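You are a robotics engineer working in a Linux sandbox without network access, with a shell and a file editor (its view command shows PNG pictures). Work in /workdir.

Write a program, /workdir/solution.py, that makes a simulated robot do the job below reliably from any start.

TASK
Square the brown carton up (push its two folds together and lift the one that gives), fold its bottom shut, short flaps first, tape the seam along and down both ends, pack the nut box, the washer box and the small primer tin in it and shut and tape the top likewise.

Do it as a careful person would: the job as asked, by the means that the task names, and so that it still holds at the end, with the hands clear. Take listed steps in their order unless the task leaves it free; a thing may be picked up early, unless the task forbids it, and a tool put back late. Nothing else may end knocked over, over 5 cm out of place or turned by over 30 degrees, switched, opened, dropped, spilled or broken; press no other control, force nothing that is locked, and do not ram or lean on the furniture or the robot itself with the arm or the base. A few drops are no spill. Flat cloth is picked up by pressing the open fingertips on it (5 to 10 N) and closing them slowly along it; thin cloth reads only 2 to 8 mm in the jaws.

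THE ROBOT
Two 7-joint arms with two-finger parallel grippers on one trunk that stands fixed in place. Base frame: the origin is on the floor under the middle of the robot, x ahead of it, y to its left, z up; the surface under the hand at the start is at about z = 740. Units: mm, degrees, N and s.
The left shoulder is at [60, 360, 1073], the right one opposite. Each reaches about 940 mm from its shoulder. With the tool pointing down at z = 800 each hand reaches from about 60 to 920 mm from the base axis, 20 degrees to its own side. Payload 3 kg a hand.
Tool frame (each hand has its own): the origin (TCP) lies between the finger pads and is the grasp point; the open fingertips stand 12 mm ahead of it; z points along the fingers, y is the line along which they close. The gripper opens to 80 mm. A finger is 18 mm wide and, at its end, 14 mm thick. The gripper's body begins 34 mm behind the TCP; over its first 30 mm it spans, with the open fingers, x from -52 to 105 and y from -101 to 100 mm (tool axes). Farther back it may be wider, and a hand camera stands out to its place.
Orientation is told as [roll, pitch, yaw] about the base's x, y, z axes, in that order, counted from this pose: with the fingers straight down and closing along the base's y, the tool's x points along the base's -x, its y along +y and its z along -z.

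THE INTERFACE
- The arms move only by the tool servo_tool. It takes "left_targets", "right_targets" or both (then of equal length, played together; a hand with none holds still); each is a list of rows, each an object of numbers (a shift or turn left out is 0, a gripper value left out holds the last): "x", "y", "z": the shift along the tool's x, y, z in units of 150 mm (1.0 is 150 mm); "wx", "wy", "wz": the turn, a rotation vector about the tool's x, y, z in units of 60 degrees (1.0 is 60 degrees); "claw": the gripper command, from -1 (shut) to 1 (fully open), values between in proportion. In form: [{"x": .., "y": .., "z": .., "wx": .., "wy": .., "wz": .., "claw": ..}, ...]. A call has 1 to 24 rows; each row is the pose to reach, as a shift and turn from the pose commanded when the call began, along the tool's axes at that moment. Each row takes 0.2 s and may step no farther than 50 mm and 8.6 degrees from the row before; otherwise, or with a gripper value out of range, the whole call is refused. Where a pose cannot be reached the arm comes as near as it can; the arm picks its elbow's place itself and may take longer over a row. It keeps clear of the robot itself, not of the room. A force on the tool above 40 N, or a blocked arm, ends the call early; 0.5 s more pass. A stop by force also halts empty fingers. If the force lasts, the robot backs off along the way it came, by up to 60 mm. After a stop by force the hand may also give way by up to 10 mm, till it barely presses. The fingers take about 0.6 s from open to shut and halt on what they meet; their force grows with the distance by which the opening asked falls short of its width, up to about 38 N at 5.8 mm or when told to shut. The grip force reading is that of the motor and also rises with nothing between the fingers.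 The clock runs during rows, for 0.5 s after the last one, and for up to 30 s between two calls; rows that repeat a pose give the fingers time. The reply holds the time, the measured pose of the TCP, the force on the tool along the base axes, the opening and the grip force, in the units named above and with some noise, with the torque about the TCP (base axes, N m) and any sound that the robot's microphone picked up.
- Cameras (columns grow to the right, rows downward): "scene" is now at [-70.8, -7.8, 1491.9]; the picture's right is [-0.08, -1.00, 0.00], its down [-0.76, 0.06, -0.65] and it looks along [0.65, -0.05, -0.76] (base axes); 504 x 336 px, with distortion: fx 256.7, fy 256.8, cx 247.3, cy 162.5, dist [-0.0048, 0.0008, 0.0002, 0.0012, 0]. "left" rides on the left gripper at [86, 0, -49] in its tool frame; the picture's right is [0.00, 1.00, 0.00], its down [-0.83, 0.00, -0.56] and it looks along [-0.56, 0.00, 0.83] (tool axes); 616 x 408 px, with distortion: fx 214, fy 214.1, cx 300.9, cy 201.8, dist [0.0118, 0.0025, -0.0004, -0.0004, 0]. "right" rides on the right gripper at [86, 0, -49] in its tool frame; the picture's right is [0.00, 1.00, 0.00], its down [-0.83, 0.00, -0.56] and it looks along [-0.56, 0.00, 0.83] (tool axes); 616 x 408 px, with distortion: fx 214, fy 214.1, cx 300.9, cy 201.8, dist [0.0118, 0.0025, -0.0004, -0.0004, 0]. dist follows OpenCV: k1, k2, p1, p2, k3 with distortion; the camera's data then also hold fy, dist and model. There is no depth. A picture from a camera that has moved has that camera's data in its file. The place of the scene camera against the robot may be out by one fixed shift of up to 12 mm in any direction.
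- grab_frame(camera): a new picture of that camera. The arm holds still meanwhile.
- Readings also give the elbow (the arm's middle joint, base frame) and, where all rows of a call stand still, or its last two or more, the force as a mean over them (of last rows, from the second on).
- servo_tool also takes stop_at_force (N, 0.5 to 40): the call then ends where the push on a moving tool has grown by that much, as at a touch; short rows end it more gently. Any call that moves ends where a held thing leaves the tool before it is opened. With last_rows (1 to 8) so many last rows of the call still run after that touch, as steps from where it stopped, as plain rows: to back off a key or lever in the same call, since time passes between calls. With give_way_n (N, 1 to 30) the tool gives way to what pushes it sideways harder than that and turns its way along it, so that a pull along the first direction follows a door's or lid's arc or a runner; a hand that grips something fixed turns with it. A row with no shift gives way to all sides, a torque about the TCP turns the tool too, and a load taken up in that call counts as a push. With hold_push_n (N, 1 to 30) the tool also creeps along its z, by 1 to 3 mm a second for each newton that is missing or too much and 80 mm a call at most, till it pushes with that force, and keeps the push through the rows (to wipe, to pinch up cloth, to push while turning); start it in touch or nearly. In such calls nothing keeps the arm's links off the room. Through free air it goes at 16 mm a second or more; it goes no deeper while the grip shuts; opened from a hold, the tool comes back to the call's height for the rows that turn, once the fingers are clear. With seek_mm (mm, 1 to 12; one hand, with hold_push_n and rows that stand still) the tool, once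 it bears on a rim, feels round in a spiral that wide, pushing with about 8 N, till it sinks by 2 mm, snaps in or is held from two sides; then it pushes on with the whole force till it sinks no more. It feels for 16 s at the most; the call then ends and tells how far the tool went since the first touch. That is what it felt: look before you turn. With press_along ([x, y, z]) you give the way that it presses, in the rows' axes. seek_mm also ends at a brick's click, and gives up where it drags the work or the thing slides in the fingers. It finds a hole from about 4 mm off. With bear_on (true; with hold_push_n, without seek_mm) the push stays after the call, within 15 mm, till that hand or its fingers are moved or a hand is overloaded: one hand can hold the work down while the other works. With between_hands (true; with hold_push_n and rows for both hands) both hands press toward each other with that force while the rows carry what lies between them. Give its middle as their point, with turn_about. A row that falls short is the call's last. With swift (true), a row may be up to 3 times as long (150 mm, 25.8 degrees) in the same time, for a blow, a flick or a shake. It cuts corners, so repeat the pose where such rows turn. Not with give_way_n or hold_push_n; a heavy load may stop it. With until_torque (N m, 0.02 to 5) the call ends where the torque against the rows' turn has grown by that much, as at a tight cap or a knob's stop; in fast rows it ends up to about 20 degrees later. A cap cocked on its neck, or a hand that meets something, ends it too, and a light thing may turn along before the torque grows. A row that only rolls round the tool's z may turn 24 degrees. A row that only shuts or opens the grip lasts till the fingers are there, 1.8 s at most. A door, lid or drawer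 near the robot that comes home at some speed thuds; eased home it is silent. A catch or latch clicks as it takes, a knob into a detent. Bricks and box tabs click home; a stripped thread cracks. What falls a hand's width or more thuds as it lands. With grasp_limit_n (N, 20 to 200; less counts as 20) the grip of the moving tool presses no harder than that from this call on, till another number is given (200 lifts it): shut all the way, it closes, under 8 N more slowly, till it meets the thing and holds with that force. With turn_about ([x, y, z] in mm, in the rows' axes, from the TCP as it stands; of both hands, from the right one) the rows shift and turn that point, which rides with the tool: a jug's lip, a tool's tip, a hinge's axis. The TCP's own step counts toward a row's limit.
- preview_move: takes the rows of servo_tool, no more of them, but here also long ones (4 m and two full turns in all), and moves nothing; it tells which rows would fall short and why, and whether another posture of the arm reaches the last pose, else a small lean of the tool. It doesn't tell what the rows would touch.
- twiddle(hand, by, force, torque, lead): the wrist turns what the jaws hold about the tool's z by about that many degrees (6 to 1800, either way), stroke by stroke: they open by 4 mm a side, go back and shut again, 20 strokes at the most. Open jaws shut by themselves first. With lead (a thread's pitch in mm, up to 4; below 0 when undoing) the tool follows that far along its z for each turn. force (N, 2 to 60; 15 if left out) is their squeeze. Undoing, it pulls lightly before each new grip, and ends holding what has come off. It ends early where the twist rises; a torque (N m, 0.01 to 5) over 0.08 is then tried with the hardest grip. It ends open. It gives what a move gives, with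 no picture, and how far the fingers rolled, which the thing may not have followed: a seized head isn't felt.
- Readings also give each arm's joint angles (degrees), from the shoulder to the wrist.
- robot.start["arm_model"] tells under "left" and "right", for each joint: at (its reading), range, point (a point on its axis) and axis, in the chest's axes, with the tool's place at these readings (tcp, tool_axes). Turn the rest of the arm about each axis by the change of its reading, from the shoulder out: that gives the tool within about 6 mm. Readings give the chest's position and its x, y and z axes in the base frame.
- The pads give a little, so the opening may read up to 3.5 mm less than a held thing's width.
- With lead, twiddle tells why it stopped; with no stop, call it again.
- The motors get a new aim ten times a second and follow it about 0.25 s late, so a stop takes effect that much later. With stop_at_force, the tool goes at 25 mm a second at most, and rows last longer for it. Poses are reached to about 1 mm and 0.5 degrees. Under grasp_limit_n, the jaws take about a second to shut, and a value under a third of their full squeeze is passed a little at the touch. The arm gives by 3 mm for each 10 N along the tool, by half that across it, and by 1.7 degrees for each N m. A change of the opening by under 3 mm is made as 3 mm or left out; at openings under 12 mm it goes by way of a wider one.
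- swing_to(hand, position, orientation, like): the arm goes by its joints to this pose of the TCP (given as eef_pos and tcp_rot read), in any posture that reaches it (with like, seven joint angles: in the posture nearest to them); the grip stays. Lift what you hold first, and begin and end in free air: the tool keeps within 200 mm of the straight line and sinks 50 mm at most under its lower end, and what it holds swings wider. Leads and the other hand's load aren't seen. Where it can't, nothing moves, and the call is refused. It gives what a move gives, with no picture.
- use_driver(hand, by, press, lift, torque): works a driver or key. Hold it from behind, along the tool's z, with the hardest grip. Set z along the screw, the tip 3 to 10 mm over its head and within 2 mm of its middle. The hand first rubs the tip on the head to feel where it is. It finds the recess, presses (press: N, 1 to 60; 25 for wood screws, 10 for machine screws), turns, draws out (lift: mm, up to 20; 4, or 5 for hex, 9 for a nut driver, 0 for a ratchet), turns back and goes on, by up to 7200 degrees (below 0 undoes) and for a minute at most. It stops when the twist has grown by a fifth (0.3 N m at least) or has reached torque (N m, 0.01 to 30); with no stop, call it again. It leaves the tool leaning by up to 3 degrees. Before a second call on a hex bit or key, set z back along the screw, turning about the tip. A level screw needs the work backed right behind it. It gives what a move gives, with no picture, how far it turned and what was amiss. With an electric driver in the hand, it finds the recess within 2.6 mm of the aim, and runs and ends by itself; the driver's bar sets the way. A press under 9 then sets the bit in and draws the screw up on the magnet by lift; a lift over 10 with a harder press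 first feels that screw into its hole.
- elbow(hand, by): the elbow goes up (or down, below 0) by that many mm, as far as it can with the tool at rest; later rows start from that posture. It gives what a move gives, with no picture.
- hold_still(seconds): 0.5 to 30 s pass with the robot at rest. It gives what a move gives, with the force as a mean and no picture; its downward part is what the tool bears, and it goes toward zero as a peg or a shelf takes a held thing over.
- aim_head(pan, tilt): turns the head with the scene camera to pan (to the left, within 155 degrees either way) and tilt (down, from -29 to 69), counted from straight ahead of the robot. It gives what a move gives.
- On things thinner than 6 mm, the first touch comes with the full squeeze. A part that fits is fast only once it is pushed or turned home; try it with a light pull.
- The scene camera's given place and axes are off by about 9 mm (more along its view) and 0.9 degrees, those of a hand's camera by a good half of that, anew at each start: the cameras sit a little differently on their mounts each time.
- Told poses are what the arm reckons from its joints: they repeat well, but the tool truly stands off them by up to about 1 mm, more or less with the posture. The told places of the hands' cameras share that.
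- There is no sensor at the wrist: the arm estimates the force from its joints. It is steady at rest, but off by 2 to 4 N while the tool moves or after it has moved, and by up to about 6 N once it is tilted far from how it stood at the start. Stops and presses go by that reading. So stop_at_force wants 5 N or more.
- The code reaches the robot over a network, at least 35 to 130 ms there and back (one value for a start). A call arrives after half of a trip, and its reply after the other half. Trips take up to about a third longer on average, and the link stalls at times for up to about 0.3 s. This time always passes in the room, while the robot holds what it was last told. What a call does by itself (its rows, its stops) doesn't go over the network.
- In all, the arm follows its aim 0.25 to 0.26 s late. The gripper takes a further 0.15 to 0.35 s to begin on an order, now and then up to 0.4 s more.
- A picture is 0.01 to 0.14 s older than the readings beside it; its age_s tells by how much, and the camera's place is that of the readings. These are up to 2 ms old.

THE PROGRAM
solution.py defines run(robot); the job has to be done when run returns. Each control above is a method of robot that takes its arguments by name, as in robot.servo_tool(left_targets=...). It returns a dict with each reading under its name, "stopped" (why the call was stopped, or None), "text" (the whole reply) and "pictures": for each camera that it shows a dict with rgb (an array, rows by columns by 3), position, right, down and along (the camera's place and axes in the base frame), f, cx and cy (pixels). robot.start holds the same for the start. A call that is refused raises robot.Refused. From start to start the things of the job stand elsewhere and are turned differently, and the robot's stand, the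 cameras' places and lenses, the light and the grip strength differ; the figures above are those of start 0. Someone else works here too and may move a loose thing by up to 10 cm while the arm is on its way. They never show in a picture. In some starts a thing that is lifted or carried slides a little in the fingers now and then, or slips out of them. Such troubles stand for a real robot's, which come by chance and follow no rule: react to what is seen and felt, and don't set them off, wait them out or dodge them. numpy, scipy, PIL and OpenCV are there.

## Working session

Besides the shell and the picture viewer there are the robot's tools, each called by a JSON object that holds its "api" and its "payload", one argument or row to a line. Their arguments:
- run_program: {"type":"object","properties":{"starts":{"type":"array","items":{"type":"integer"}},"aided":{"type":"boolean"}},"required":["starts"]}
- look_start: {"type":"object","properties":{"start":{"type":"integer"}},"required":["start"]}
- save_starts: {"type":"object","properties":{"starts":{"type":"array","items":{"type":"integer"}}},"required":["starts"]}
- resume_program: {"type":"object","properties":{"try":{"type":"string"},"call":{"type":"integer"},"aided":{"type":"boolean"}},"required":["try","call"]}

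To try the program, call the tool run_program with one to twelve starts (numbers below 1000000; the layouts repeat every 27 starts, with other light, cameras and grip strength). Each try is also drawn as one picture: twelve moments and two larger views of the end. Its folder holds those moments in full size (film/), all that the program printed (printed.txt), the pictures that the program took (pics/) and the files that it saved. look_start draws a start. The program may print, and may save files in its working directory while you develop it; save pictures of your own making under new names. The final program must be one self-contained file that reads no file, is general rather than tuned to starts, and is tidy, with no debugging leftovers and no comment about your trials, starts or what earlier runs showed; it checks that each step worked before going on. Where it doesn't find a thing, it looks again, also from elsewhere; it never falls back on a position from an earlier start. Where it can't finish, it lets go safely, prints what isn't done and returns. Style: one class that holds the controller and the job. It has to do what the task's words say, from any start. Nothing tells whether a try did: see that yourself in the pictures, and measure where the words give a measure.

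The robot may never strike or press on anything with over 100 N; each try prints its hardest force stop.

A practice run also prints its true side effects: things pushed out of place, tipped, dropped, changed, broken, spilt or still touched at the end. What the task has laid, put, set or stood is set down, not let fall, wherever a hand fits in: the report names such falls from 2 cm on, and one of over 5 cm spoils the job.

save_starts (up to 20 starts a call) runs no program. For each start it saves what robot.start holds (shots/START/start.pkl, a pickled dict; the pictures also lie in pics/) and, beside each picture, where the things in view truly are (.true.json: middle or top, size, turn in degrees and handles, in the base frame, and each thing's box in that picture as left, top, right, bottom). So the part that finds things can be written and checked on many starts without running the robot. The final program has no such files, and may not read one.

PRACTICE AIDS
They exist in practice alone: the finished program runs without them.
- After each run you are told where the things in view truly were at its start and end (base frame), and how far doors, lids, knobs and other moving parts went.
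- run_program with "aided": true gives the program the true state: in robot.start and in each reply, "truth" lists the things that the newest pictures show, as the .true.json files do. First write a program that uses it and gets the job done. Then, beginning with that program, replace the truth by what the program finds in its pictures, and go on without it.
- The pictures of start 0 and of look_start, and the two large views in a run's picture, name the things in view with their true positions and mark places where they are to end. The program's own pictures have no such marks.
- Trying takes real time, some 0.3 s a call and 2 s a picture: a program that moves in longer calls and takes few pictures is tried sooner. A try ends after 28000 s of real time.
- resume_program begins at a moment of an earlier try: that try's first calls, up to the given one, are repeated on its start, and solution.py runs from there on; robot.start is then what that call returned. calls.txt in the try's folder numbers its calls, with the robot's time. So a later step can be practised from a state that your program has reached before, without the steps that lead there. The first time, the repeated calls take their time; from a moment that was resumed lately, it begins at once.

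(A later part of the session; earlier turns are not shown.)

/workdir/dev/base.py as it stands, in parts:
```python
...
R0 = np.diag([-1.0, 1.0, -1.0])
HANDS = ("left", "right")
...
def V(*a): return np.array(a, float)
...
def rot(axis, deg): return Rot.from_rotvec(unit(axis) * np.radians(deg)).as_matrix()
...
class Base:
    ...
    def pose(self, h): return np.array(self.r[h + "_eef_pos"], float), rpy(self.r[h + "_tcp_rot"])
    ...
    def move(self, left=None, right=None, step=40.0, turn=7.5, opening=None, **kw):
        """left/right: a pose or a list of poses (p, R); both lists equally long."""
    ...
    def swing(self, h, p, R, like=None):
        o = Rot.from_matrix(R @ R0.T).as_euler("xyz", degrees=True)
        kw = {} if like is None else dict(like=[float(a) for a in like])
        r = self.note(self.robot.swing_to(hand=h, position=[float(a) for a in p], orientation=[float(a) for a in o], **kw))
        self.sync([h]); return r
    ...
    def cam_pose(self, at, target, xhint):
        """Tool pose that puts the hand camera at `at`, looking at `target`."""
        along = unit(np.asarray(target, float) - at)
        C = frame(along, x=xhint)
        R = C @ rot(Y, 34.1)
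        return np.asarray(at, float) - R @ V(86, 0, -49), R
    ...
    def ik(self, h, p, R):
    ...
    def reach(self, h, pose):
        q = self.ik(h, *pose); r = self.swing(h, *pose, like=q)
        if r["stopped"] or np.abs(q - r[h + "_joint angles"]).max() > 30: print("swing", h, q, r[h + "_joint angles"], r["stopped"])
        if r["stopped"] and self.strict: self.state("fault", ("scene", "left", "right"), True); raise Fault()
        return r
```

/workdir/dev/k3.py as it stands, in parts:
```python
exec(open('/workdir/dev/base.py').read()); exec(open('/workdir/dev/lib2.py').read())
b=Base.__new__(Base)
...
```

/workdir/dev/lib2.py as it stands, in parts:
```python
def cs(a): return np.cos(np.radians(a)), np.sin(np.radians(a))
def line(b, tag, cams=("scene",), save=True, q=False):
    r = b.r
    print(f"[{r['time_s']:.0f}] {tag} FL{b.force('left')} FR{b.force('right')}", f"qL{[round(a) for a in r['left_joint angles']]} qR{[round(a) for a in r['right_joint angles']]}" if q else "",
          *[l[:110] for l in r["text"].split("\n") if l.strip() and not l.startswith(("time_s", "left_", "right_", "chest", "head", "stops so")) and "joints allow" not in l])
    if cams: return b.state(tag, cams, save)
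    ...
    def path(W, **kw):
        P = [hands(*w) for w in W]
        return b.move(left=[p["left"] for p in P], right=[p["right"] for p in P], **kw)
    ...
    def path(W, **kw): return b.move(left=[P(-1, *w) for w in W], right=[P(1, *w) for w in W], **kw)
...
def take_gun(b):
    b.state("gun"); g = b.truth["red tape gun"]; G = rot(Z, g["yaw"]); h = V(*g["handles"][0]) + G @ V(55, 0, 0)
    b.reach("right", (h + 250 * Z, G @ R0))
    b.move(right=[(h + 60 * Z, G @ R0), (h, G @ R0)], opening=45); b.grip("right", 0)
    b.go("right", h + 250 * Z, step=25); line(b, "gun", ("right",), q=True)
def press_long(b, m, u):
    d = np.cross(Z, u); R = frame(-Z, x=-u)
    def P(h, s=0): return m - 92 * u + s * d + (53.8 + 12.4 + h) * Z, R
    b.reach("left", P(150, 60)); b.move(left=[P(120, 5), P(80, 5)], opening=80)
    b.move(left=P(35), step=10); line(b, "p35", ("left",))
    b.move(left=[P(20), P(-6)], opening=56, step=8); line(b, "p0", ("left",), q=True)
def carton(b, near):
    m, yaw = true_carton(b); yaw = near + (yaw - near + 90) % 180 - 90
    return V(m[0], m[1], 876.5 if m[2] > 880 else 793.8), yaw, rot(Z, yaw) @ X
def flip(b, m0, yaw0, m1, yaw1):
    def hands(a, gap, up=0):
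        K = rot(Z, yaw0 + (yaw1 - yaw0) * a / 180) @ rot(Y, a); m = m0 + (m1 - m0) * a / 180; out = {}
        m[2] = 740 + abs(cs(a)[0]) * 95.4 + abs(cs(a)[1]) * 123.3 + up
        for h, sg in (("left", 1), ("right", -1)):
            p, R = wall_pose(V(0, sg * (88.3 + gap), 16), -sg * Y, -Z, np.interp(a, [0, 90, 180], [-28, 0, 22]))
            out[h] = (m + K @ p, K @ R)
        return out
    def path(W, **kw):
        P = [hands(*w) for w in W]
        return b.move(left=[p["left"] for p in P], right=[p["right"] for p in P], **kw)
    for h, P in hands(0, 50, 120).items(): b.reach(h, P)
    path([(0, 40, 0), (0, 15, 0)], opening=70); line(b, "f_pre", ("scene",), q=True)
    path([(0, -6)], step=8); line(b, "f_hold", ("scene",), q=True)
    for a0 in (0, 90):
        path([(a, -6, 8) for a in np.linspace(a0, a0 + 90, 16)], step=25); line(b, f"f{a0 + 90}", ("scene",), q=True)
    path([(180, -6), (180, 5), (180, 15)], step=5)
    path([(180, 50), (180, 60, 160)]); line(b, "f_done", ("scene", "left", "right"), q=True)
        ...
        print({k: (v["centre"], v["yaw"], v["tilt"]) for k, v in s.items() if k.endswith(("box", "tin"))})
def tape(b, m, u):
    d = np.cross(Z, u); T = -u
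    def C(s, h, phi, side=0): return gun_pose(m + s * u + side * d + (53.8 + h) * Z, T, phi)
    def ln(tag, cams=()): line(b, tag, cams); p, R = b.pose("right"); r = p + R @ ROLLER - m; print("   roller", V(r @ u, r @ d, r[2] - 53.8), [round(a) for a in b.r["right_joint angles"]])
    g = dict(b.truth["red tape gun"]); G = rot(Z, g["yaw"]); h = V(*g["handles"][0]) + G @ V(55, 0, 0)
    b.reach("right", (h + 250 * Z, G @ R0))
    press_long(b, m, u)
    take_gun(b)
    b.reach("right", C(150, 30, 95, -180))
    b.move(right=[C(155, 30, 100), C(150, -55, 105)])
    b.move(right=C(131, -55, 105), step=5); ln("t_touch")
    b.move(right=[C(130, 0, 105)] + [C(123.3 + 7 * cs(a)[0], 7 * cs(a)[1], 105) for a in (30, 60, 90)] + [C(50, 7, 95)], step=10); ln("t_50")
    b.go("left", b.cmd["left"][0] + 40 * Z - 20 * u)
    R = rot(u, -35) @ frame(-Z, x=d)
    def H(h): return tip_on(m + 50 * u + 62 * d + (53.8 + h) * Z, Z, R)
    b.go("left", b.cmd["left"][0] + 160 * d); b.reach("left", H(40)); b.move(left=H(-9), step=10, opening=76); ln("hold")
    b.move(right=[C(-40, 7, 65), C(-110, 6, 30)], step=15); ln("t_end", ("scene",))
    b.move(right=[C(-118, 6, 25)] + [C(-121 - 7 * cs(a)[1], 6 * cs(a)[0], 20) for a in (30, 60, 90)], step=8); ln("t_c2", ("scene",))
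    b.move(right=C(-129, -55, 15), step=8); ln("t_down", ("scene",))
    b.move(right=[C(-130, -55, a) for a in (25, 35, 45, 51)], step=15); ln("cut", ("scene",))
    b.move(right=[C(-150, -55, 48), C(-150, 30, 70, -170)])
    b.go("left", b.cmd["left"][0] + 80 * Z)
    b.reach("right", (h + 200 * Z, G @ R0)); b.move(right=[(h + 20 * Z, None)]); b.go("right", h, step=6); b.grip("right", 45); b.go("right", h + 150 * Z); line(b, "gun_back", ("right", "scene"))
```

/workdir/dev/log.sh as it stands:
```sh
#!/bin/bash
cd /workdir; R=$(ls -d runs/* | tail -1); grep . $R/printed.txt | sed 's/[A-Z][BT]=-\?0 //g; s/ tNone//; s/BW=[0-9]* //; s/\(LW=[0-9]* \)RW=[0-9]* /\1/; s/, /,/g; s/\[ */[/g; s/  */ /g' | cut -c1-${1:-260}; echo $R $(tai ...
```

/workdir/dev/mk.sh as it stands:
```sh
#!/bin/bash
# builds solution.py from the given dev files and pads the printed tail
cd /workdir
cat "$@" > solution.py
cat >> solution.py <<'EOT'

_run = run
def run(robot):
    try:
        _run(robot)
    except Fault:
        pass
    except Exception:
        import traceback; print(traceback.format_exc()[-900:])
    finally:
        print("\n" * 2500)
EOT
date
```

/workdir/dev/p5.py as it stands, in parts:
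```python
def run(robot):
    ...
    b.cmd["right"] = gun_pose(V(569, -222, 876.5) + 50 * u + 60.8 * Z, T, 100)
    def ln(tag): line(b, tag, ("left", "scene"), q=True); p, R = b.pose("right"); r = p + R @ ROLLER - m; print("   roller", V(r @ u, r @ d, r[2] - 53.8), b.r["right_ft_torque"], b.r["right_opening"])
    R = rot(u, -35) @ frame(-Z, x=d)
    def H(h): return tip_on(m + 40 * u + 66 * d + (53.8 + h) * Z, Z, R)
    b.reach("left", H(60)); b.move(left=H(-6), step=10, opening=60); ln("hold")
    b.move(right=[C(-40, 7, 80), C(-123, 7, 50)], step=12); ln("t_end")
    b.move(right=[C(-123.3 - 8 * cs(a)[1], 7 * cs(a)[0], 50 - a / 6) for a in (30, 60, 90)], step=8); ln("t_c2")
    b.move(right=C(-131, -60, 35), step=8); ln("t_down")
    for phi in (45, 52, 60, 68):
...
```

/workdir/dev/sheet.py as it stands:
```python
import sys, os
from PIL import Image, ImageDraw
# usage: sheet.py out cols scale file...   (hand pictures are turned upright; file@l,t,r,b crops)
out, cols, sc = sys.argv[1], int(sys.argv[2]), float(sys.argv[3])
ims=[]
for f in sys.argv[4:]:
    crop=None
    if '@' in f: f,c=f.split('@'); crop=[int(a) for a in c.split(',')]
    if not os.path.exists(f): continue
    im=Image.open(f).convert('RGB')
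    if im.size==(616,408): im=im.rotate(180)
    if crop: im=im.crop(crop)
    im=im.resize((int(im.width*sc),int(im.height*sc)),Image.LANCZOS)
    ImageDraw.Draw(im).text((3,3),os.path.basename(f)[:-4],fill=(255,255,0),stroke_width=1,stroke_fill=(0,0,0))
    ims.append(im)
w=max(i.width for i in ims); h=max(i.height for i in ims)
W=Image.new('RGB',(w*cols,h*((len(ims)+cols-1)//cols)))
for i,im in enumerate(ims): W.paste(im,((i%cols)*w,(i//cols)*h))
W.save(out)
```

```bash
cd /workdir; dev/log.sh | tail -n +17 | sed 's/carton:[^i]*//'
```

```text
 TRUE rest: LW=68 | inside:[587,-272,828] y-83.0
[38] beside FL[-2.9 -1.1 -0.3] FR[-5.1 -0.4 1.3] qL[0,47,33,108,117,42,-28] qR[-30,52,2,89,62,95,-6]
 TRUE beside: LW=68 | 
[40] hold FL[-7.8 15.2 8. ] FR[-0.1 -10.7 6. ] qL[6,52,34,98,118,37,-26] qR[-27,47,4,98,65,89,-8]
 TRUE hold: LW=84 | 
[44] turned FL[-1.9 11.6 -1.3] FR[-2.2 -11.6 3.1] qL[-2,49,35,100,83,52,87] qR[-18,49,-1,88,56,107,86]
 TRUE turned: LW=89 | inside:[600,-229,933] y-85.0
[49] stood FL[-1.4 -1.4 -0.5] FR[-4.6 0.9 0.9] qL[-12,17,40,115,88,53,74] qR[-25,30,0,90,57,113,70]
 TRUE stood: BT=1 LW=88 | inside:[598,-225,921] y-84.0
[57] s_pre FL[-0.3 -1.8 0.8] FR[0.5 -0.9 -1. ] qL[40,30,-2,85,1,65,44] qR[-7,9,7,117,-1,54,-6]
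 TRUE s_pre: BT=1 LW=88 | inside:[598,-225,921] y-84.0
[59] s50 FL[-2.4 0.2 5.4] FR[0.6 -1.6 5.4] qL[30,32,11,96,25,35,26] qR[-8,14,6,116,32,58,-27]
 TRUE s50: LB=48 RB=47 BT=1 FT=1 LW=88 | inside:[597,-222,921] y-84.0
[62] s90 FL[-0.8 -4.3 5.6] FR[-3.4 3.1 5.9] qL[24,37,20,95,36,26,15] qR[-10,18,9,116,42,60,-34]
 TRUE s90: LB=85 RB=85 FT=1 LW=89 | inside:[597,-225,921] y-84.0
[64] s128 FL[0.5 -6.7 1.6] FR[-2. 4.9 3.1] qL[28,38,15,95,30,28,19] qR[-9,20,8,117,38,54,-33]
 TRUE s128: LB=122 RB=119 FT=1 LW=89 | inside:[597,-225,921] y-84.0
[66] s_free FL[-0.9 -2.4 -0.9] FR[-1.3 -1.4 -0.2] 
 TRUE s_free: LB=62 RB=61 FT=1 LW=89 | inside:[598,-225,921] y-84.0
[85] yawed FL[-1.5 0. 1.6] FR[1.4 -0.3 0.4] qL[24,16,8,99,24,54,-69] qR[-15,4,20,114,-2,62,3]
 TRUE yawed: LB=62 RB=61 LW=87 | inside:[624,-230,921] y2.0
[90] g_pre FL[-1.8 -0.5 2. ] FR[-0.7 -1.1 0.1] qL[56,22,2,112,-94,54,-51] qR[-15,4,20,114,-2,62,3]
 TRUE g_pre: LB=62 RB=61 LW=87 | inside:[624,-230,921] y2.0
[92] g FL[-1.2 -0.3 2. ] FR[-0.8 -1.1 0.1] 
 TRUE g: LB=62 RB=61 LW=87 | inside:[624,-229,921] y2.0
[96] h_pre FL[-2.6 0.8 2.5] FR[-1.2 -0.8 1.2] 
 TRUE h_pre: LB=62 RB=61 LW=87 | inside:[623,-230,921] y2.0
[98] h FL[-2.8 1.1 3. ] FR[-1.8 0.7 3.8] qL[56,22,2,112,-94,54,-51] qR[3,15,4,121,34,47,71]
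 TRUE h: LB=91 RB=91 LW=88 | inside:[624,-230,921] y2.0
[101] l20 FL[-4. 2.9 3.4] FR[-1.4 -0.1 3.6] qL[59,28,3,104,-87,64,-73] qR[4,15,4,121,34,47,71]
 TRUE l20: BB=19 LB=91 RB=91 LW=88 | inside:[625,-230,921] y2.0
[103] l45 FL[-4. 3. 5.1] FR[0.8 0.7 2.5] qL[62,38,3,92,-84,76,-98] qR[4,15,4,121,34,47,71]
 TRUE l45: BB=44 LB=91 RB=91 LW=88 | inside:[625,-231,921] y2.0
[106] r_pre FL[-1.1 0.3 2.2] FR[-2.5 -0.4 1. ] qL[62,38,3,92,-84,76,-98] qR[-8,17,-3,110,49,75,54]
 TRUE r_pre: BB=43 LB=84 RB=89 LW=88 | inside:[625,-231,921] y2.0
[109] r30 FL[-3.6 8.1 2.9] FR[-2.5 -8.5 5.1] qL[62,38,3,92,-83,77,-99] qR[-6,18,-1,112,51,71,53]
 TRUE r30: BB=44 FB=20 LB=86 RB=88 BT=1 LW=89 | inside:[630,-224,921] y4.0
[112] r95 FL[-0.8 4.4 1.4] FR[-3.1 -0.7 6.4] qL[62,38,3,91,-84,77,-99] qR[-3,21,1,115,55,64,51]
 TRUE r95: BB=44 FB=90 LB=90 RB=90 LW=90 | inside:[634,-225,921] y4.0
[114] l70 FL[-0.5 1.8 3.2] FR[-2.4 -0.3 6.5] qL[66,49,1,81,-85,86,-121] qR[-3,21,1,115,55,64,51]
 TRUE l70: BB=68 FB=90 LB=90 RB=90 LW=91 | inside:[635,-227,921] y4.0
[121] l_free FL[-1.1 1. 1.3] FR[-2. -1.1 0.3] 
 TRUE l_free: BB=35 FB=47 LB=87 RB=87 FT=1 LW=90 | inside:[631,-229,921] y3.0 
[131] p35 FL[-0.3 -0.4 6.7] FR[1.3 -1.7 0.7] 
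 TRUE p35: BB=51 FB=51 LB=87 RB=87 LW=90 | inside:[631,-229,921] y3.0
[133] p0 FL[0.8 -2.3 10.3] FR[1.4 -1.6 0.8] qL[53,48,-3,65,2,67,53] qR[-27,27,-2,89,1,64,-35]
 TRUE p0: BB=88 FB=88 LB=90 RB=90 BT=1 LW=90 | inside:[631,-230,921] y3.0
 TRUE gun: BB=88 FB=88 LB=90 RB=90 BT=1 LW=90 | inside:[631,-230,921] y3.0
[140] gun FL[0. -1. 9.2] FR[-0.1 -1.8 -3.4] qL[53,48,-3,66,2,67,53] qR[-27,26,-2,89,1,64,-35]
 TRUE gun: BB=89 FB=89 LB=90 RB=90 BT=1 FT=1 LW=90 | inside:[631,-230,921] y3.0
t)
 ~~~~^^^^^^^
 File "solution.py",line 363,in run
 tape(b,m,u)
 ~~~~^^^^^^^^^
 File "solution.py",line 337,in tape
 b.reach("right",C(150,30,95,-180))
 ~~~~~~~^^^^^^^^^^^^^^^^^^^^^^^^^^^^^^^
 File "solution.py",line 159,in reach
 q = self.ik(h,*pose); r = self.swing(h,*pose,like=q)
 ~~~~~~~~~~^^^^^^^^^^^^^^^^^^
 File "solution.py",line 102,in swing
 r = self.note(self.robot.swing_to(hand=h,position=[float(a) for a in p],orientation=[float(a) for a in o],**kw))
 ~~~~~~~~~~~~~~~~~~~^^^^^^^^^^^^^^^^^^^^^^^^^^^^^^^^^^^^^^^^^^^^^^^^^^^^^^^^^^^^^^^^^^^^^^^^^^^^^^^^^
 ~~~~~~~~~~~~^^
Refused: it found no way there; nothing moved
runs/034_start7 109 140.0 s grab_frame 06:38:47
```

```bash
cd /workdir; python3 - <<'E'
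s=open('dev/lib2.py').read()
s=s.replace('def tape(b, m, u):','def tape(b, m, u, held=None):')
s=s.replace('''    g = dict(b.truth["red tape gun"]); G = rot(Z, g["yaw"]); h = V(*g["handles"][0]) + G @ V(55, 0, 0)
    b.reach("right", (h + 250 * Z, G @ R0))
    press_long(b, m, u)
    take_gun(b)
    b.reach("right", C(150, 30, 95, -180))
    b.move(right=[C(155, 30, 100),''','''    if held: h, G = held
    else:
        g = dict(b.truth["red tape gun"]); G = rot(Z, g["yaw"]); h = V(*g["handles"][0]) + G @ V(55, 0, 0)
        b.reach("right", (h + 250 * Z, G @ R0))
        press_long(b, m, u)
        take_gun(b)
    b.reach("right", C(90, 30, 90, -160))
    b.move(right=[C(100, 30, 95), C(150, 25, 100),''')
s=s.replace('''    path([(0, -6)], step=8); line(b, "f_hold", ("scene",), q=True)
    for a0 in (0, 90):
        path([(a, -6, 8) for a in np.linspace(a0, a0 + 90, 16)], step=25); line(b, f"f{a0 + 90}", ("scene",), q=True)
''','''    def ln(tag):
        line(b, tag, ("scene",)); print("   ", *[(Rot.from_matrix(b.cmd[h][1].T @ b.pose(h)[1]).as_rotvec(degrees=True), np.round(b.pose(h)[1].T @ b.r[h + "_ft_torque"], 2).tolist()) for h in HANDS])
    ln("f_pre"); path([(0, -6)], step=8); ln("f_hold")
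    path([(0, -6, 12)], step=8); ln("f_lift")
    for a0, a1 in ((0, 15), (15, 45), (45, 90), (90, 135), (135, 180)):
        path([(a, -6, 10) for a in np.linspace(a0, a1, 8)], step=25); ln(f"f{a1}")
''')
open('dev/lib2.py','w').write(s)
E
cat > dev/p9.py <<'E'
def run(robot):
    b = Base(robot); assert robot.start["right_opening"] > 15
    m, yaw, u = carton(b, 0); p, R = b.cmd["right"]
    tape(b, m, u, (V(p[0], p[1], 769), R @ R0.T))
    m, yaw, u = carton(b, 0)
    b.reach("right", b.cam_pose(m + 215 * u + 140 * Z - 60 * Y, m + 120 * u, -Y)); line(b, "far_wall", ("right",))
    flip(b, m, yaw, V(600, -220, 0), 0)
E
dev/mk.sh dev/base.py dev/lib2.py dev/p9.py
```

```text
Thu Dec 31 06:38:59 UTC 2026
```

{"api": "resume_program", "payload": {
  "try": "034_start7",
  "call": 109,
  "aided": true
}}

```text
start 7: the program ran to its end; ended at 140 s after 3 calls; force stops 0; side effects: parcel back bottom is still touched; parcel front bottom is still touched; parcel gun is still touched; picture: runs/035_start7/film.png
truly, at the start (base frame, mm): brown carton middle [624.0, -200.0, 742.0], turned -83.0 degrees; nut box middle [702.0, 14.0, 759.0], turned -88.0 degrees; brown carton inside top [580.0, -206.0, 828.0], turned -83.0 degrees; washer box middle [828.0, 53.0, 756.0], turned -174.0 degrees; small primer tin middle [629.0, 113.0, 760.0], turned 17.0 degrees; brown carton left bottom flap middle [531.0, -176.0, 749.0], turned to 0.0 degrees (shut 90.0, open 0.0); brown carton front bottom flap middle [531.0, -212.0, 742.0], turned to 0.0 degrees (shut 90.0, open 0.0); brown carton back bottom flap middle [551.0, -380.0, 752.0], turned to 0.0 degrees (shut 90.0, open 0.0); brown carton left wall middle [620.0, -166.0, 749.0], turned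 to 2.0 degrees (shut 90.0, open 0.0); brown carton back wall middle [644.0, -369.0, 752.0], turned to 178.0 degrees (shut 90.0, open 0.0); brown carton left top flap middle [709.0, -155.0, 749.0], turned to 0.0 degrees (shut 90.0, open 0.0); brown carton front top flap middle [717.0, -189.0, 742.0], turned to 0.0 degrees (shut 90.0, open 0.0); brown carton back top flap middle [738.0, -358.0, 752.0], turned to 0.0 degrees (shut 90.0, open 0.0)
truly, at the end (base frame, mm): brown carton middle [636.0, -317.0, 876.0], turned 3.0 degrees; nut box middle [702.0, 14.0, 759.0], turned -88.0 degrees; brown carton inside top [631.0, -230.0, 921.0], turned 3.0 degrees; washer box middle [828.0, 53.0, 756.0], turned -174.0 degrees; small primer tin middle [629.0, 113.0, 760.0], turned 17.0 degrees; brown carton left bottom flap middle [553.0, -234.0, 923.0], turned to 89.7 degrees (shut 90.0, open 0.0); red tape gun middle [695.0, -668.0, 1018.0], turned 6.0 degrees; brown carton left wall middle [510.0, -236.0, 876.0], turned to 89.8 degrees (shut 90.0, open 0.0); brown carton back bottom flap middle [629.0, -186.0, 928.0], turned to 89.4 degrees (shut 90.0, open 0.0); brown carton front bottom flap middle [633.0, -273.0, 928.0], turned to 89.4 degrees (shut 90.0, open 0.0); brown carton back wall middle [627.0, -143.0, 876.0], turned to 90.2 degrees (shut 90.0, open 0.0); brown carton left top flap middle [510.0, -236.0, 787.0], turned to 0.0 degrees (shut 90.0, open 0.0); brown carton right bottom flap middle [710.0, -226.0, 923.0], turned to 89.7 degrees (shut 90.0, open 0.0); brown carton back top flap middle [627.0, -144.0, 783.0], turned to 0.8 degrees (shut 90.0, open 0.0); brown carton front top flap middle [636.0, -316.0, 783.0], turned to 1.2 degrees (shut 90.0,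 open 0.0); brown carton right wall middle [753.0, -223.0, 876.0], turned to 89.8 degrees (shut 90.0, open 0.0)
truly, parts that move: brown carton left bottom flap turns from 90 (shut) to 0 (open) degrees: 0 at the start, 0 to 121.7 on the way, 89.7 at the end; brown carton front bottom flap turns from 90 (shut) to 0 (open) degrees: 0 at the start, -0.2 to 90 on the way, 89.4 at the end; brown carton back bottom flap turns from 90 (shut) to 0 (open) degrees: 0 at the start, -0.2 to 89.4 on the way, 89.4 at the end; brown carton left wall turns from 90 (shut) to 0 (open) degrees: 2 at the start, 2 to 133.4 on the way, 89.8 at the end; brown carton back wall turns from 90 (shut) to 0 (open) degrees: 178 at the start, 46.6 to 178 on the way, 90.2 at the end; brown carton left top flap turns from 90 (shut) to 0 (open) degrees: 0 at the start, 0 to 0 on the way, 0 at the end; brown carton front top flap turns from 90 (shut) to 0 (open) degrees: 0 at the start, -0.1 to 4.3 on the way, 1.2 at the end; brown carton back top flap turns from 90 (shut) to 0 (open) degrees: 0 at the start, 0 to 1.1 on the way, 0.8 at the end
```

```bash
cd /workdir; dev/log.sh | sed 's/BB=90 //; s/FB=90 //; s/LB=90 //; s/RB=90 //; s/array//g'
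```

```text
solution.py:342: UserWarning: Gimbal lock detected. Setting third angle to zero since it is not possible to uniquely determine all angles.
 b.reach("right",C(90,30,90,-160))
tape(b,m,u,(V(p[0],p[1],769),R @ R0.T))
 ~~~~^^^^^^^^^^^^^^^^^^^^^^^^^^^^^^^^^^^^^^^^^
 File "solution.py",line 342,in tape
 b.reach("right",C(90,30,90,-160))
 ~~~~~~~^^^^^^^^^^^^^^^^^^^^^^^^^^^^^^
 File "solution.py",line 159,in reach
 q = self.ik(h,*pose); r = self.swing(h,*pose,like=q)
 ~~~~~~~~~~^^^^^^^^^^^^^^^^^^
 File "solution.py",line 102,in swing
 r = self.note(self.robot.swing_to(hand=h,position=[float(a) for a in p],orientation=[float(a) for a in o],**kw))
 ~~~~~~~~~~~~~~~~~~~^^^^^^^^^^^^^^^^^^^^^^^^^^^^^^^^^^^^^^^^^^^^^^^^^^^^^^^^^^^^^^^^^^^^^^^^^^^^^^^^^
 ~~~~~~~~~~~~^^
Refused: it found no way there; nothing moved
runs/035_start7 111 140.2 s grab_frame 06:41:49
```

```bash
cd /workdir; python3 - <<'E'
s=open('dev/base.py').read()
s=s.replace('''        q = self.ik(h, *pose); r = self.swing(h, *pose, like=q)
''','''        q = self.ik(h, *pose)
        try: r = self.swing(h, *pose, like=q)
        except self.robot.Refused as e:
            print("swing refused", h, e, q, self.r[h + "_joint angles"], pose[0]); r = self.move(**{h: pose})
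''')
s="import warnings; warnings.simplefilter('ignore')\n"+s
open('dev/base.py','w').write(s)
E
dev/mk.sh dev/base.py dev/lib2.py dev/p9.py
```

```text
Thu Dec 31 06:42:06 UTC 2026
```

{"api": "resume_program", "payload": {
  "try": "034_start7",
  "call": 109,
  "aided": true
}}

```text
start 7: the program ran to its end; ended at 143 s after 6 calls; force stops 0; side effects: parcel back bottom is still touched; parcel front bottom is still touched; parcel gun is still touched; picture: runs/036_start7/film.png
truly, at the start (base frame, mm): brown carton middle [624.0, -200.0, 742.0], turned -83.0 degrees; nut box middle [702.0, 14.0, 759.0], turned -88.0 degrees; brown carton inside top [580.0, -206.0, 828.0], turned -83.0 degrees; washer box middle [828.0, 53.0, 756.0], turned -174.0 degrees; small primer tin middle [629.0, 113.0, 760.0], turned 17.0 degrees; brown carton left bottom flap middle [531.0, -176.0, 749.0], turned to 0.0 degrees (shut 90.0, open 0.0); brown carton front bottom flap middle [531.0, -212.0, 742.0], turned to 0.0 degrees (shut 90.0, open 0.0); brown carton back bottom flap middle [551.0, -380.0, 752.0], turned to 0.0 degrees (shut 90.0, open 0.0); brown carton left wall middle [620.0, -166.0, 749.0], turned to 2.0 degrees (shut 90.0, open 0.0); brown carton back wall middle [644.0, -369.0, 752.0], turned to 178.0 degrees (shut 90.0, open 0.0); brown carton left top flap middle [709.0, -155.0, 749.0], turned to 0.0 degrees (shut 90.0, open 0.0); brown carton front top flap middle [717.0, -189.0, 742.0], turned to 0.0 degrees (shut 90.0, open 0.0); brown carton back top flap middle [738.0, -358.0, 752.0], turned to 0.0 degrees (shut 90.0, open 0.0)
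truly, at the end (base frame, mm): brown carton middle [636.0, -317.0, 876.0], turned 3.0 degrees; nut box middle [702.0, 14.0, 759.0], turned -88.0 degrees; brown carton inside top [631.0, -230.0, 921.0], turned 3.0 degrees; washer box middle [828.0, 53.0, 756.0], turned -174.0 degrees; small primer tin middle [629.0, 113.0, 760.0], turned 17.0 degrees; brown carton left bottom flap middle [553.0, -234.0, 923.0], turned to 89.7 degrees (shut 90.0, open 0.0); red tape gun middle [731.0, -578.0, 1048.0], turned -14.0 degrees; brown carton left wall middle [510.0, -236.0, 876.0], turned to 89.8 degrees (shut 90.0, open 0.0); brown carton back bottom flap middle [629.0, -186.0, 927.0], turned to 89.7 degrees (shut 90.0, open 0.0); brown carton front bottom flap middle [633.0, -273.0, 927.0], turned to 89.6 degrees (shut 90.0, open 0.0); brown carton back wall middle [627.0, -143.0, 876.0], turned to 90.2 degrees (shut 90.0, open 0.0); brown carton left top flap middle [510.0, -236.0, 787.0], turned to 0.0 degrees (shut 90.0, open 0.0); brown carton right bottom flap middle [710.0, -226.0, 923.0], turned to 89.7 degrees (shut 90.0, open 0.0); brown carton back top flap middle [627.0, -144.0, 783.0], turned to 0.8 degrees (shut 90.0, open 0.0); brown carton front top flap middle [636.0, -316.0, 783.0], turned to 1.3 degrees (shut 90.0, open 0.0); brown carton right wall middle [753.0, -223.0, 876.0], turned to 89.8 degrees (shut 90.0, open 0.0)
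truly, parts that move: brown carton left bottom flap turns from 90 (shut) to 0 (open) degrees: 0 at the start, 0 to 89.7 on the way, 89.7 at the end; brown carton front bottom flap turns from 90 (shut) to 0 (open) degrees: 0 at the start, 0 to 89.6 on the way, 89.6 at the end; brown carton back bottom flap turns from 90 (shut) to 0 (open) degrees: 0 at the start, 0 to 89.7 on the way, 89.7 at the end; brown carton left wall turns from 90 (shut) to 0 (open) degrees: 2 at the start, 2 to 89.8 on the way, 89.8 at the end; brown carton back wall turns from 90 (shut) to 0 (open) degrees: 178 at the start, 90.2 to 178 on the way, 90.2 at the end; brown carton left top flap turns from 90 (shut) to 0 (open) degrees: 0 at the start, 0 to 0 on the way, 0 at the end; brown carton front top flap turns from 90 (shut) to 0 (open) degrees: 0 at the start, 0 to 1.3 on the way, 1.3 at the end; brown carton back top flap turns from 90 (shut) to 0 (open) degrees: 0 at the start, 0 to 0.8 on the way, 0.8 at the end
```

```bash
cd /workdir; dev/log.sh | sed 's/BB=90 //; s/FB=90 //; s/LB=90 //; s/RB=90 //; s/array//g'
```

```text
swing refused right it found no way there; nothing moved [-22.7 46.2 4. 64.6 78.8 110.4 67.8] [-26.6,26.5,-2.4,89.4,0.6,64.3,-35.0] [761.7 -383.4 1139.8]
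[142.2] FAULT
 l p[539.1 -234.6 942.4] e[0. 0. -0.2] r[-0.2 -0.1 3.2] F[1.5 -1. 9.2] T[-0.05,0.14,0.11] o55.3 g0.0 q[53,48,-3,66,2,67,53]
 r p[691.6 -585.2 1060.1] e[32.4 103.7 41.6] r[20.1 26.8 -13.5] F[0.7 -1. -4.5] T[0.27,0.36,-0.12] o22.0 g37.0 q[-26,60,4,25,14,124,0]
 right hand out of reach,approached as far as the arm can: row 6 (row 6: the arm is stretched; short by 5.0 mm and 2.0 degrees)
 TRUE fault: BT=1 FT=1 LW=90 | carton:[636,-317,876] y3.0 t90 inside:[631,-230,921] y3.0
runs/036_start7 114 142.5 s grab_frame 06:42:40
```

```bash
cd /workdir; python3 - <<'E'
s=open('dev/lib2.py').read()
s=s.replace('''    b.reach("right", C(90, 30, 90, -160))
    b.move(right=[C(100, 30, 95),''','''    b.move(right=[(V(600, -600, 950), None), C(30, -100, 90, -220), C(60, 30, 90, -150), C(100, 30, 95),''')
s=s.replace('b.reach("right", (h + 200 * Z, G @ R0));','b.move(right=[C(-100, -80, 80, -260), (h + 130 * Z, G @ R0)]);')
open('dev/lib2.py','w').write(s)
E
dev/mk.sh dev/base.py dev/lib2.py dev/p9.py
```

```text
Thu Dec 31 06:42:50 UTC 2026
```

{"api": "resume_program", "payload": {
  "try": "034_start7",
  "call": 109,
  "aided": true
}}

```text
start 7: the program ran to its end; ended at 149 s after 6 calls; force stops 0; side effects: parcel back bottom is still touched; parcel front bottom is still touched; parcel gun is still touched; picture: runs/037_start7/film.png
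truly, at the start (base frame, mm): brown carton middle [624.0, -200.0, 742.0], turned -83.0 degrees; nut box middle [702.0, 14.0, 759.0], turned -88.0 degrees; brown carton inside top [580.0, -206.0, 828.0], turned -83.0 degrees; washer box middle [828.0, 53.0, 756.0], turned -174.0 degrees; small primer tin middle [629.0, 113.0, 760.0], turned 17.0 degrees; brown carton left bottom flap middle [531.0, -176.0, 749.0], turned to 0.0 degrees (shut 90.0, open 0.0); brown carton front bottom flap middle [531.0, -212.0, 742.0], turned to 0.0 degrees (shut 90.0, open 0.0); brown carton back bottom flap middle [551.0, -380.0, 752.0], turned to 0.0 degrees (shut 90.0, open 0.0); brown carton left wall middle [620.0, -166.0, 749.0], turned to 2.0 degrees (shut 90.0, open 0.0); brown carton back wall middle [644.0, -369.0, 752.0], turned to 178.0 degrees (shut 90.0, open 0.0); brown carton left top flap middle [709.0, -155.0, 749.0], turned to 0.0 degrees (shut 90.0, open 0.0); brown carton front top flap middle [717.0, -189.0, 742.0], turned to 0.0 degrees (shut 90.0, open 0.0); brown carton back top flap middle [738.0, -358.0, 752.0], turned to 0.0 degrees (shut 90.0, open 0.0)
truly, at the end (base frame, mm): brown carton middle [636.0, -317.0, 876.0], turned 3.0 degrees; nut box middle [702.0, 14.0, 759.0], turned -88.0 degrees; brown carton inside top [631.0, -230.0, 921.0], turned 3.0 degrees; washer box middle [828.0, 53.0, 756.0], turned -174.0 degrees; small primer tin middle [629.0, 113.0, 760.0], turned 17.0 degrees; brown carton left bottom flap middle [553.0, -234.0, 923.0], turned to 89.7 degrees (shut 90.0, open 0.0); red tape gun middle [860.0, -217.0, 1021.0], turned -177.0 degrees; brown carton left wall middle [510.0, -236.0, 876.0], turned to 89.8 degrees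 (shut 90.0, open 0.0); brown carton back bottom flap middle [629.0, -186.0, 927.0], turned to 89.8 degrees (shut 90.0, open 0.0); brown carton front bottom flap middle [633.0, -273.0, 927.0], turned to 89.8 degrees (shut 90.0, open 0.0); brown carton back wall middle [627.0, -143.0, 876.0], turned to 90.2 degrees (shut 90.0, open 0.0); brown carton left top flap middle [510.0, -236.0, 787.0], turned to 0.0 degrees (shut 90.0, open 0.0); brown carton right bottom flap middle [710.0, -225.0, 923.0], turned to 89.7 degrees (shut 90.0, open 0.0); brown carton back top flap middle [627.0, -144.0, 783.0], turned to 0.8 degrees (shut 90.0, open 0.0); brown carton right wall middle [753.0, -223.0, 876.0], turned to 89.8 degrees (shut 90.0, open 0.0); carton leaflet middle [1020.0, -226.0, 873.0], turned -79.0 degrees
truly, parts that move: brown carton left bottom flap turns from 90 (shut) to 0 (open) degrees: 0 at the start, 0 to 89.7 on the way, 89.7 at the end; brown carton front bottom flap turns from 90 (shut) to 0 (open) degrees: 0 at the start, 0 to 89.8 on the way, 89.8 at the end; brown carton back bottom flap turns from 90 (shut) to 0 (open) degrees: 0 at the start, 0 to 89.8 on the way, 89.8 at the end; brown carton left wall turns from 90 (shut) to 0 (open) degrees: 2 at the start, 2 to 89.8 on the way, 89.8 at the end; brown carton back wall turns from 90 (shut) to 0 (open) degrees: 178 at the start, 90.2 to 178 on the way, 90.2 at the end; brown carton left top flap turns from 90 (shut) to 0 (open) degrees: 0 at the start, 0 to 0 on the way, 0 at the end; brown carton front top flap turns from 90 (shut) to 0 (open) degrees: 0 at the start, 0 to 1.2 on the way, 1.2 at the end; brown carton back top flap turns from 90 (shut) to 0 (open) degrees: 0 at the start, 0 to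 0.8 on the way, 0.8 at the end
```

```bash
cd /workdir; dev/log.sh | sed 's/BB=90 //; s/FB=90 //; s/LB=90 //; s/RB=90 //; s/array//g'
```

```text
[148.9] FAULT
 l p[539. -234.5 942.3] e[-0.1 0.1 -0.3] r[-0.2 -0.1 3.2] F[1.1 -3.2 8.5] T[0.1,-0.01,0.06] o55.3 g0.1 q[53,48,-3,66,2,67,53]
 r p[851.8 -217.1 1062.7] e[127.2 175.7 -44.6] r[-90.2 76.9 -177.2] F[-4.2 -0.1 -1.3] T[-0.24,0.19,-0.92] o22.0 g37.4 q[-10,77,20,25,70,95,93]
 right hand out of reach,approached as far as the arm can: row 10 (row 10: the arm is stretched; short by 19.0 mm and 1.0 degrees)
 TRUE fault: BT=1 FT=1 LW=90 | carton:[636,-317,876] y3.0 t90 inside:[631,-230,921] y3.0
runs/037_start7 115 149.2 s grab_frame 06:43:37
```

```bash
cd /workdir; python3 - <<'E'
s=open('dev/lib2.py').read()
s=s.replace("C(150, 25, 100), C(150, -55, 105)])","C(148, 25, 92), C(146, -55, 95)])").replace("C(131, -55, 105)","C(131, -55, 96)").replace("C(130, 0, 105)","C(130, 0, 96)").replace("7 * cs(a)[1], 105)","7 * cs(a)[1], 96)")
open('dev/lib2.py','w').write(s)
E
dev/mk.sh dev/base.py dev/lib2.py dev/p9.py
```

```text
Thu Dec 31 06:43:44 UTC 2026
```

{"api": "resume_program", "payload": {
  "try": "034_start7",
  "call": 109,
  "aided": true
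}}

```text
start 7: the program ran to its end; ended at 176 s after 20 calls; force stops 1, the hardest at 40 N; side effects: parcel back bottom is still touched; parcel gun is still touched; picture: runs/038_start7/film.png
truly, at the start (base frame, mm): brown carton middle [624.0, -200.0, 742.0], turned -83.0 degrees; nut box middle [702.0, 14.0, 759.0], turned -88.0 degrees; brown carton inside top [580.0, -206.0, 828.0], turned -83.0 degrees; washer box middle [828.0, 53.0, 756.0], turned -174.0 degrees; small primer tin middle [629.0, 113.0, 760.0], turned 17.0 degrees; brown carton left bottom flap middle [531.0, -176.0, 749.0], turned to 0.0 degrees (shut 90.0, open 0.0); brown carton front bottom flap middle [531.0, -212.0, 742.0], turned to 0.0 degrees (shut 90.0, open 0.0); brown carton back bottom flap middle [551.0, -380.0, 752.0], turned to 0.0 degrees (shut 90.0, open 0.0); brown carton left wall middle [620.0, -166.0, 749.0], turned to 2.0 degrees (shut 90.0, open 0.0); brown carton back wall middle [644.0, -369.0, 752.0], turned to 178.0 degrees (shut 90.0, open 0.0); brown carton left top flap middle [709.0, -155.0, 749.0], turned to 0.0 degrees (shut 90.0, open 0.0); brown carton front top flap middle [717.0, -189.0, 742.0], turned to 0.0 degrees (shut 90.0, open 0.0); brown carton back top flap middle [738.0, -358.0, 752.0], turned to 0.0 degrees (shut 90.0, open 0.0)
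truly, at the end (base frame, mm): nut box middle [702.0, 14.0, 759.0], turned -88.0 degrees; brown carton inside top [672.0, -218.0, 921.0], turned 10.0 degrees; washer box middle [828.0, 53.0, 756.0], turned -174.0 degrees; small primer tin middle [629.0, 113.0, 760.0], turned 17.0 degrees; brown carton back bottom flap middle [665.0, -175.0, 927.0], turned to 90.3 degrees (shut 90.0, open 0.0); red tape gun middle [427.0, -242.0, 1016.0], turned 6.0 degrees; brown carton back wall middle [658.0, -133.0, 876.0], turned to 90.2 degrees (shut 90.0, open 0.0); brown carton front bottom flap middle [679.0, -261.0, 927.0], turned to 90.3 degrees (shut 90.0, open 0.0); brown carton back top flap middle [658.0, -133.0, 783.0], turned to 0.4 degrees (shut 90.0, open 0.0); brown carton left wall middle [552.0, -239.0, 876.0], turned to 89.8 degrees (shut 90.0, open 0.0); brown carton left top flap middle [552.0, -239.0, 787.0], turned to 0.0 degrees (shut 90.0, open 0.0); carton leaflet middle [1020.0, -226.0, 873.0], turned -79.0 degrees
truly, parts that move: brown carton left bottom flap turns from 90 (shut) to 0 (open) degrees: 0 at the start, 0 to 90 on the way, 90 at the end; brown carton front bottom flap turns from 90 (shut) to 0 (open) degrees: 0 at the start, 0 to 90.3 on the way, 90.3 at the end; brown carton back bottom flap turns from 90 (shut) to 0 (open) degrees: 0 at the start, 0 to 90.3 on the way, 90.3 at the end; brown carton left wall turns from 90 (shut) to 0 (open) degrees: 2 at the start, 2 to 89.8 on the way, 89.8 at the end; brown carton back wall turns from 90 (shut) to 0 (open) degrees: 178 at the start, 90.2 to 178 on the way, 90.2 at the end; brown carton left top flap turns from 90 (shut) to 0 (open) degrees: 0 at the start, 0 to 0 on the way, 0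 at the end; brown carton front top flap turns from 90 (shut) to 0 (open) degrees: 0 at the start, 0 to 1.4 on the way, 0.5 at the end; brown carton back top flap turns from 90 (shut) to 0 (open) degrees: 0 at the start, 0 to 1.4 on the way, 0.4 at the end
```

```bash
cd /workdir; dev/log.sh | sed 's/BB=90 //; s/FB=90 //; s/LB=90 //; s/RB=90 //; s/array//g'
```

```text
[149] t_touch FL[0. 1. 8.9] FR[-2.3 -0.1 -3.5] 
 roller [136.3 0.5 -52.8] [-16,56,18,61,73,91,69]
[153] t_50 FL[0.9 0. 8.6] FR[-4.8 0.2 4.1] heard: rip,rip
 roller [47.9 -0.7 10.4] [-22,34,20,90,76,92,64]
[162] hold FL[-1.9 -0.1 13.4] FR[-6.6 0.8 2.5] 
 roller [48. -1.1 10.4] [-22,34,20,90,76,92,64]
[168] t_end FL[-1.9 0.4 13.4] FR[-5.5 1.2 2. ] heard: rip
 TRUE t_end: BT=1 FT=1 LW=90 | carton:[636,-316,876] y3.0 t90 inside:[631,-230,921] y3.0
 roller [-109.8 -0.6 7.4] [-32,-12,14,158,73,104,-29]
[171] t_c2 FL[-1.8 0.2 13.4] FR[-7.6 0.9 3.4] 
 TRUE t_c2: BT=1 FT=1 LW=90 | carton:[636,-316,876] y3.0 t90 inside:[631,-230,921] y3.0
 roller [-128.1 -0.4 3.6] [-32,-12,12,163,70,103,-46]
[173] t_down FL[5.3 -1. 12.1] FR[-22.5 -3.2 13.5] 
 TRUE t_down: BT=1 LW=90 | carton:[645,-314,876] y5.0 t90 inside:[638,-227,921] y5.0
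 roller [-127.8 -0.6 -39.3] [-32,2,12,162,68,96,-65]
[175.7] FAULT
 l p[682.2 -162.1 944.5] e[4.5 3.6 7.9] r[0.1 -35.4 -86.6] F[0.2 -2.9 1.7] T[0.03,0.01,0.05] o75.9 g0.1 q[30,47,10,75,32,40,-73]
 r p[387.9 -245. 1026.7] e[50.5 0.4 73.5] r[89.9 37.6 2.7] F[-5.1 -0.7 -1.9] T[-0.12,0.36,-0.88] o22.8 g36.8 q[-30,-6,12,156,73,101,-24]
 STOPPED stopped in row 10 (right hand): the force on the tool passed its limit at 40 N (the readings are from after th
 stops so far: 1,the hardest at 40 N
 TRUE fault: LW=90 | carton:[687,-304,876] y10.0 t90 inside:[672,-218,921] y10.0
runs/038_start7 129 176.0 s grab_frame 06:45:16
```

```bash
cd /workdir; python3 dev/sheet.py /tmp/s.png 2 3.0 runs/038_start7/{t_end_s,t_c2_s,t_down_s,fault_s}.png@190,70,410,220;  python3 dev/sheet.py /tmp/s2.png 2 1.0 runs/038_start7/{fault_l,fault_r}.png
```

```text
(no output)
```

View /tmp/s.png

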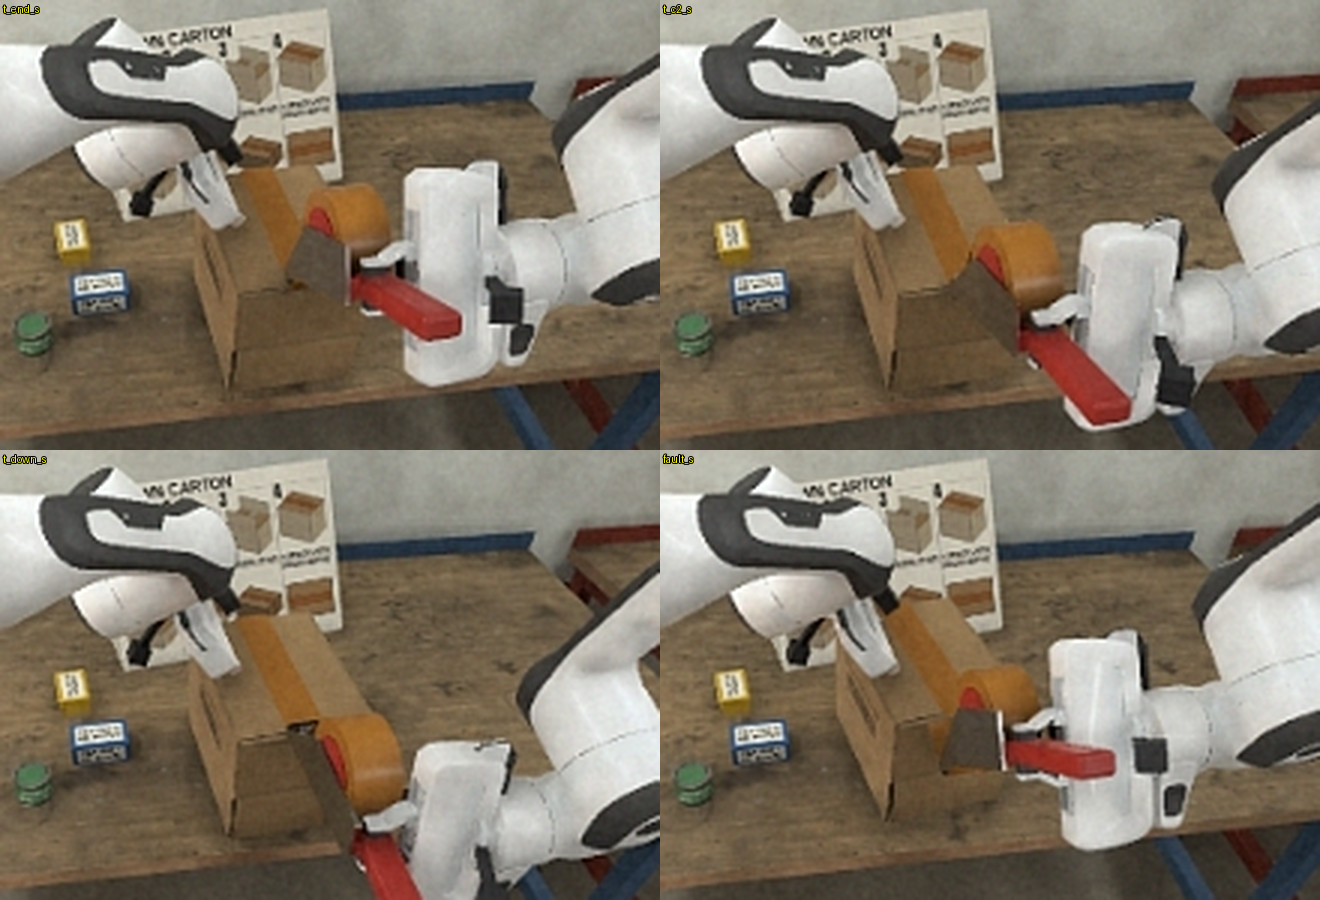

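```bash
cd /workdir; python3 - <<'E'
s=open('dev/lib2.py').read()
a=s.index('    b.move(right=[C(-118, 6, 25)]'); e=s.index('    b.move(right=[C(-150, -55, 48)')
s=s[:a]+'''    b.move(right=[C(-121, 6, 25)] + [C(-123.3 - 11.5 * cs(a)[1], -4 + 10 * cs(a)[0], 20) for a in (30, 60, 90)], step=8); ln("t_c2", ("scene",))
    b.move(right=C(-133, -15, 18), step=8); ln("t_15", ("scene",))
    b.move(right=C(-132, -35, 15), step=8); ln("t_35", ("scene",))
    b.move(right=C(-131, -55, 15), step=8); ln("t_down", ("scene",))
    b.move(right=[C(-131, -55, a) for a in (25, 35, 45, 51)], step=15); ln("cut", ("scene",))
'''+s[e:]
open('dev/lib2.py','w').write(s)
E
dev/mk.sh dev/base.py dev/lib2.py dev/p9.py
```

```text
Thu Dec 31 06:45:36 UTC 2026
```

{"api": "resume_program", "payload": {
  "try": "034_start7",
  "call": 109,
  "aided": true
}}

```text
start 7: the program ran to its end; ended at 195 s after 37 calls; force stops 0; side effects: none; picture: runs/039_start7/film.png
truly, at the start (base frame, mm): brown carton middle [624.0, -200.0, 742.0], turned -83.0 degrees; nut box middle [702.0, 14.0, 759.0], turned -88.0 degrees; brown carton inside top [580.0, -206.0, 828.0], turned -83.0 degrees; washer box middle [828.0, 53.0, 756.0], turned -174.0 degrees; small primer tin middle [629.0, 113.0, 760.0], turned 17.0 degrees; brown carton left bottom flap middle [531.0, -176.0, 749.0], turned to 0.0 degrees (shut 90.0, open 0.0); brown carton front bottom flap middle [531.0, -212.0, 742.0], turned to 0.0 degrees (shut 90.0, open 0.0); brown carton back bottom flap middle [551.0, -380.0, 752.0], turned to 0.0 degrees (shut 90.0, open 0.0); brown carton left wall middle [620.0, -166.0, 749.0], turned to 2.0 degrees (shut 90.0, open 0.0); brown carton back wall middle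 [644.0, -369.0, 752.0], turned to 178.0 degrees (shut 90.0, open 0.0); brown carton left top flap middle [709.0, -155.0, 749.0], turned to 0.0 degrees (shut 90.0, open 0.0); brown carton front top flap middle [717.0, -189.0, 742.0], turned to 0.0 degrees (shut 90.0, open 0.0); brown carton back top flap middle [738.0, -358.0, 752.0], turned to 0.0 degrees (shut 90.0, open 0.0)
truly, at the end (base frame, mm): brown carton middle [638.0, -316.0, 876.0], turned 3.0 degrees; nut box middle [702.0, 14.0, 759.0], turned -88.0 degrees; brown carton inside top [633.0, -229.0, 921.0], turned 3.0 degrees; washer box middle [828.0, 53.0, 756.0], turned -174.0 degrees; small primer tin middle [629.0, 113.0, 760.0], turned 17.0 degrees; brown carton back bottom flap middle [630.0, -185.0, 927.0], turned to 90.3 degrees (shut 90.0, open 0.0); brown carton right bottom flap middle [711.0, -224.0, 923.0], turned to 90.0 degrees (shut 90.0, open 0.0); brown carton front bottom flap middle [635.0, -272.0, 927.0], turned to 90.2 degrees (shut 90.0, open 0.0); brown carton back wall middle [628.0, -142.0, 876.0], turned to 90.2 degrees (shut 90.0, open 0.0); brown carton right wall middle [754.0, -221.0, 876.0], turned to 89.8 degrees (shut 90.0, open 0.0); brown carton left bottom flap middle [554.0, -234.0, 923.0], turned to 90.0 degrees (shut 90.0, open 0.0); brown carton right top flap middle [754.0, -222.0, 787.0], turned to -0.0 degrees (shut 90.0, open 0.0); brown carton front top flap middle [638.0, -315.0, 783.0], turned to 0.6 degrees (shut 90.0, open 0.0); brown carton left wall middle [511.0, -236.0, 876.0], turned to 89.8 degrees (shut 90.0, open 0.0); brown carton back top flap middle [628.0, -143.0, 783.0], turned to 1.5 degrees (shut 90.0, open 0.0); brown carton left top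 flap middle [511.0, -236.0, 787.0], turned to 0.0 degrees (shut 90.0, open 0.0)
truly, parts that move: brown carton left bottom flap turns from 90 (shut) to 0 (open) degrees: 0 at the start, 0 to 90 on the way, 90 at the end; brown carton front bottom flap turns from 90 (shut) to 0 (open) degrees: 0 at the start, 0 to 90.3 on the way, 90.2 at the end; brown carton back bottom flap turns from 90 (shut) to 0 (open) degrees: 0 at the start, 0 to 90.3 on the way, 90.3 at the end; brown carton left wall turns from 90 (shut) to 0 (open) degrees: 2 at the start, 2 to 89.8 on the way, 89.8 at the end; brown carton back wall turns from 90 (shut) to 0 (open) degrees: 178 at the start, 90.2 to 178 on the way, 90.2 at the end; brown carton left top flap turns from 90 (shut) to 0 (open) degrees: 0 at the start, 0 to 0 on the way, 0 at the end; brown carton front top flap turns from 90 (shut) to 0 (open) degrees: 0 at the start, 0 to 1.4 on the way, 0.6 at the end; brown carton back top flap turns from 90 (shut) to 0 (open) degrees: 0 at the start, 0 to 1.5 on the way, 1.5 at the end
```

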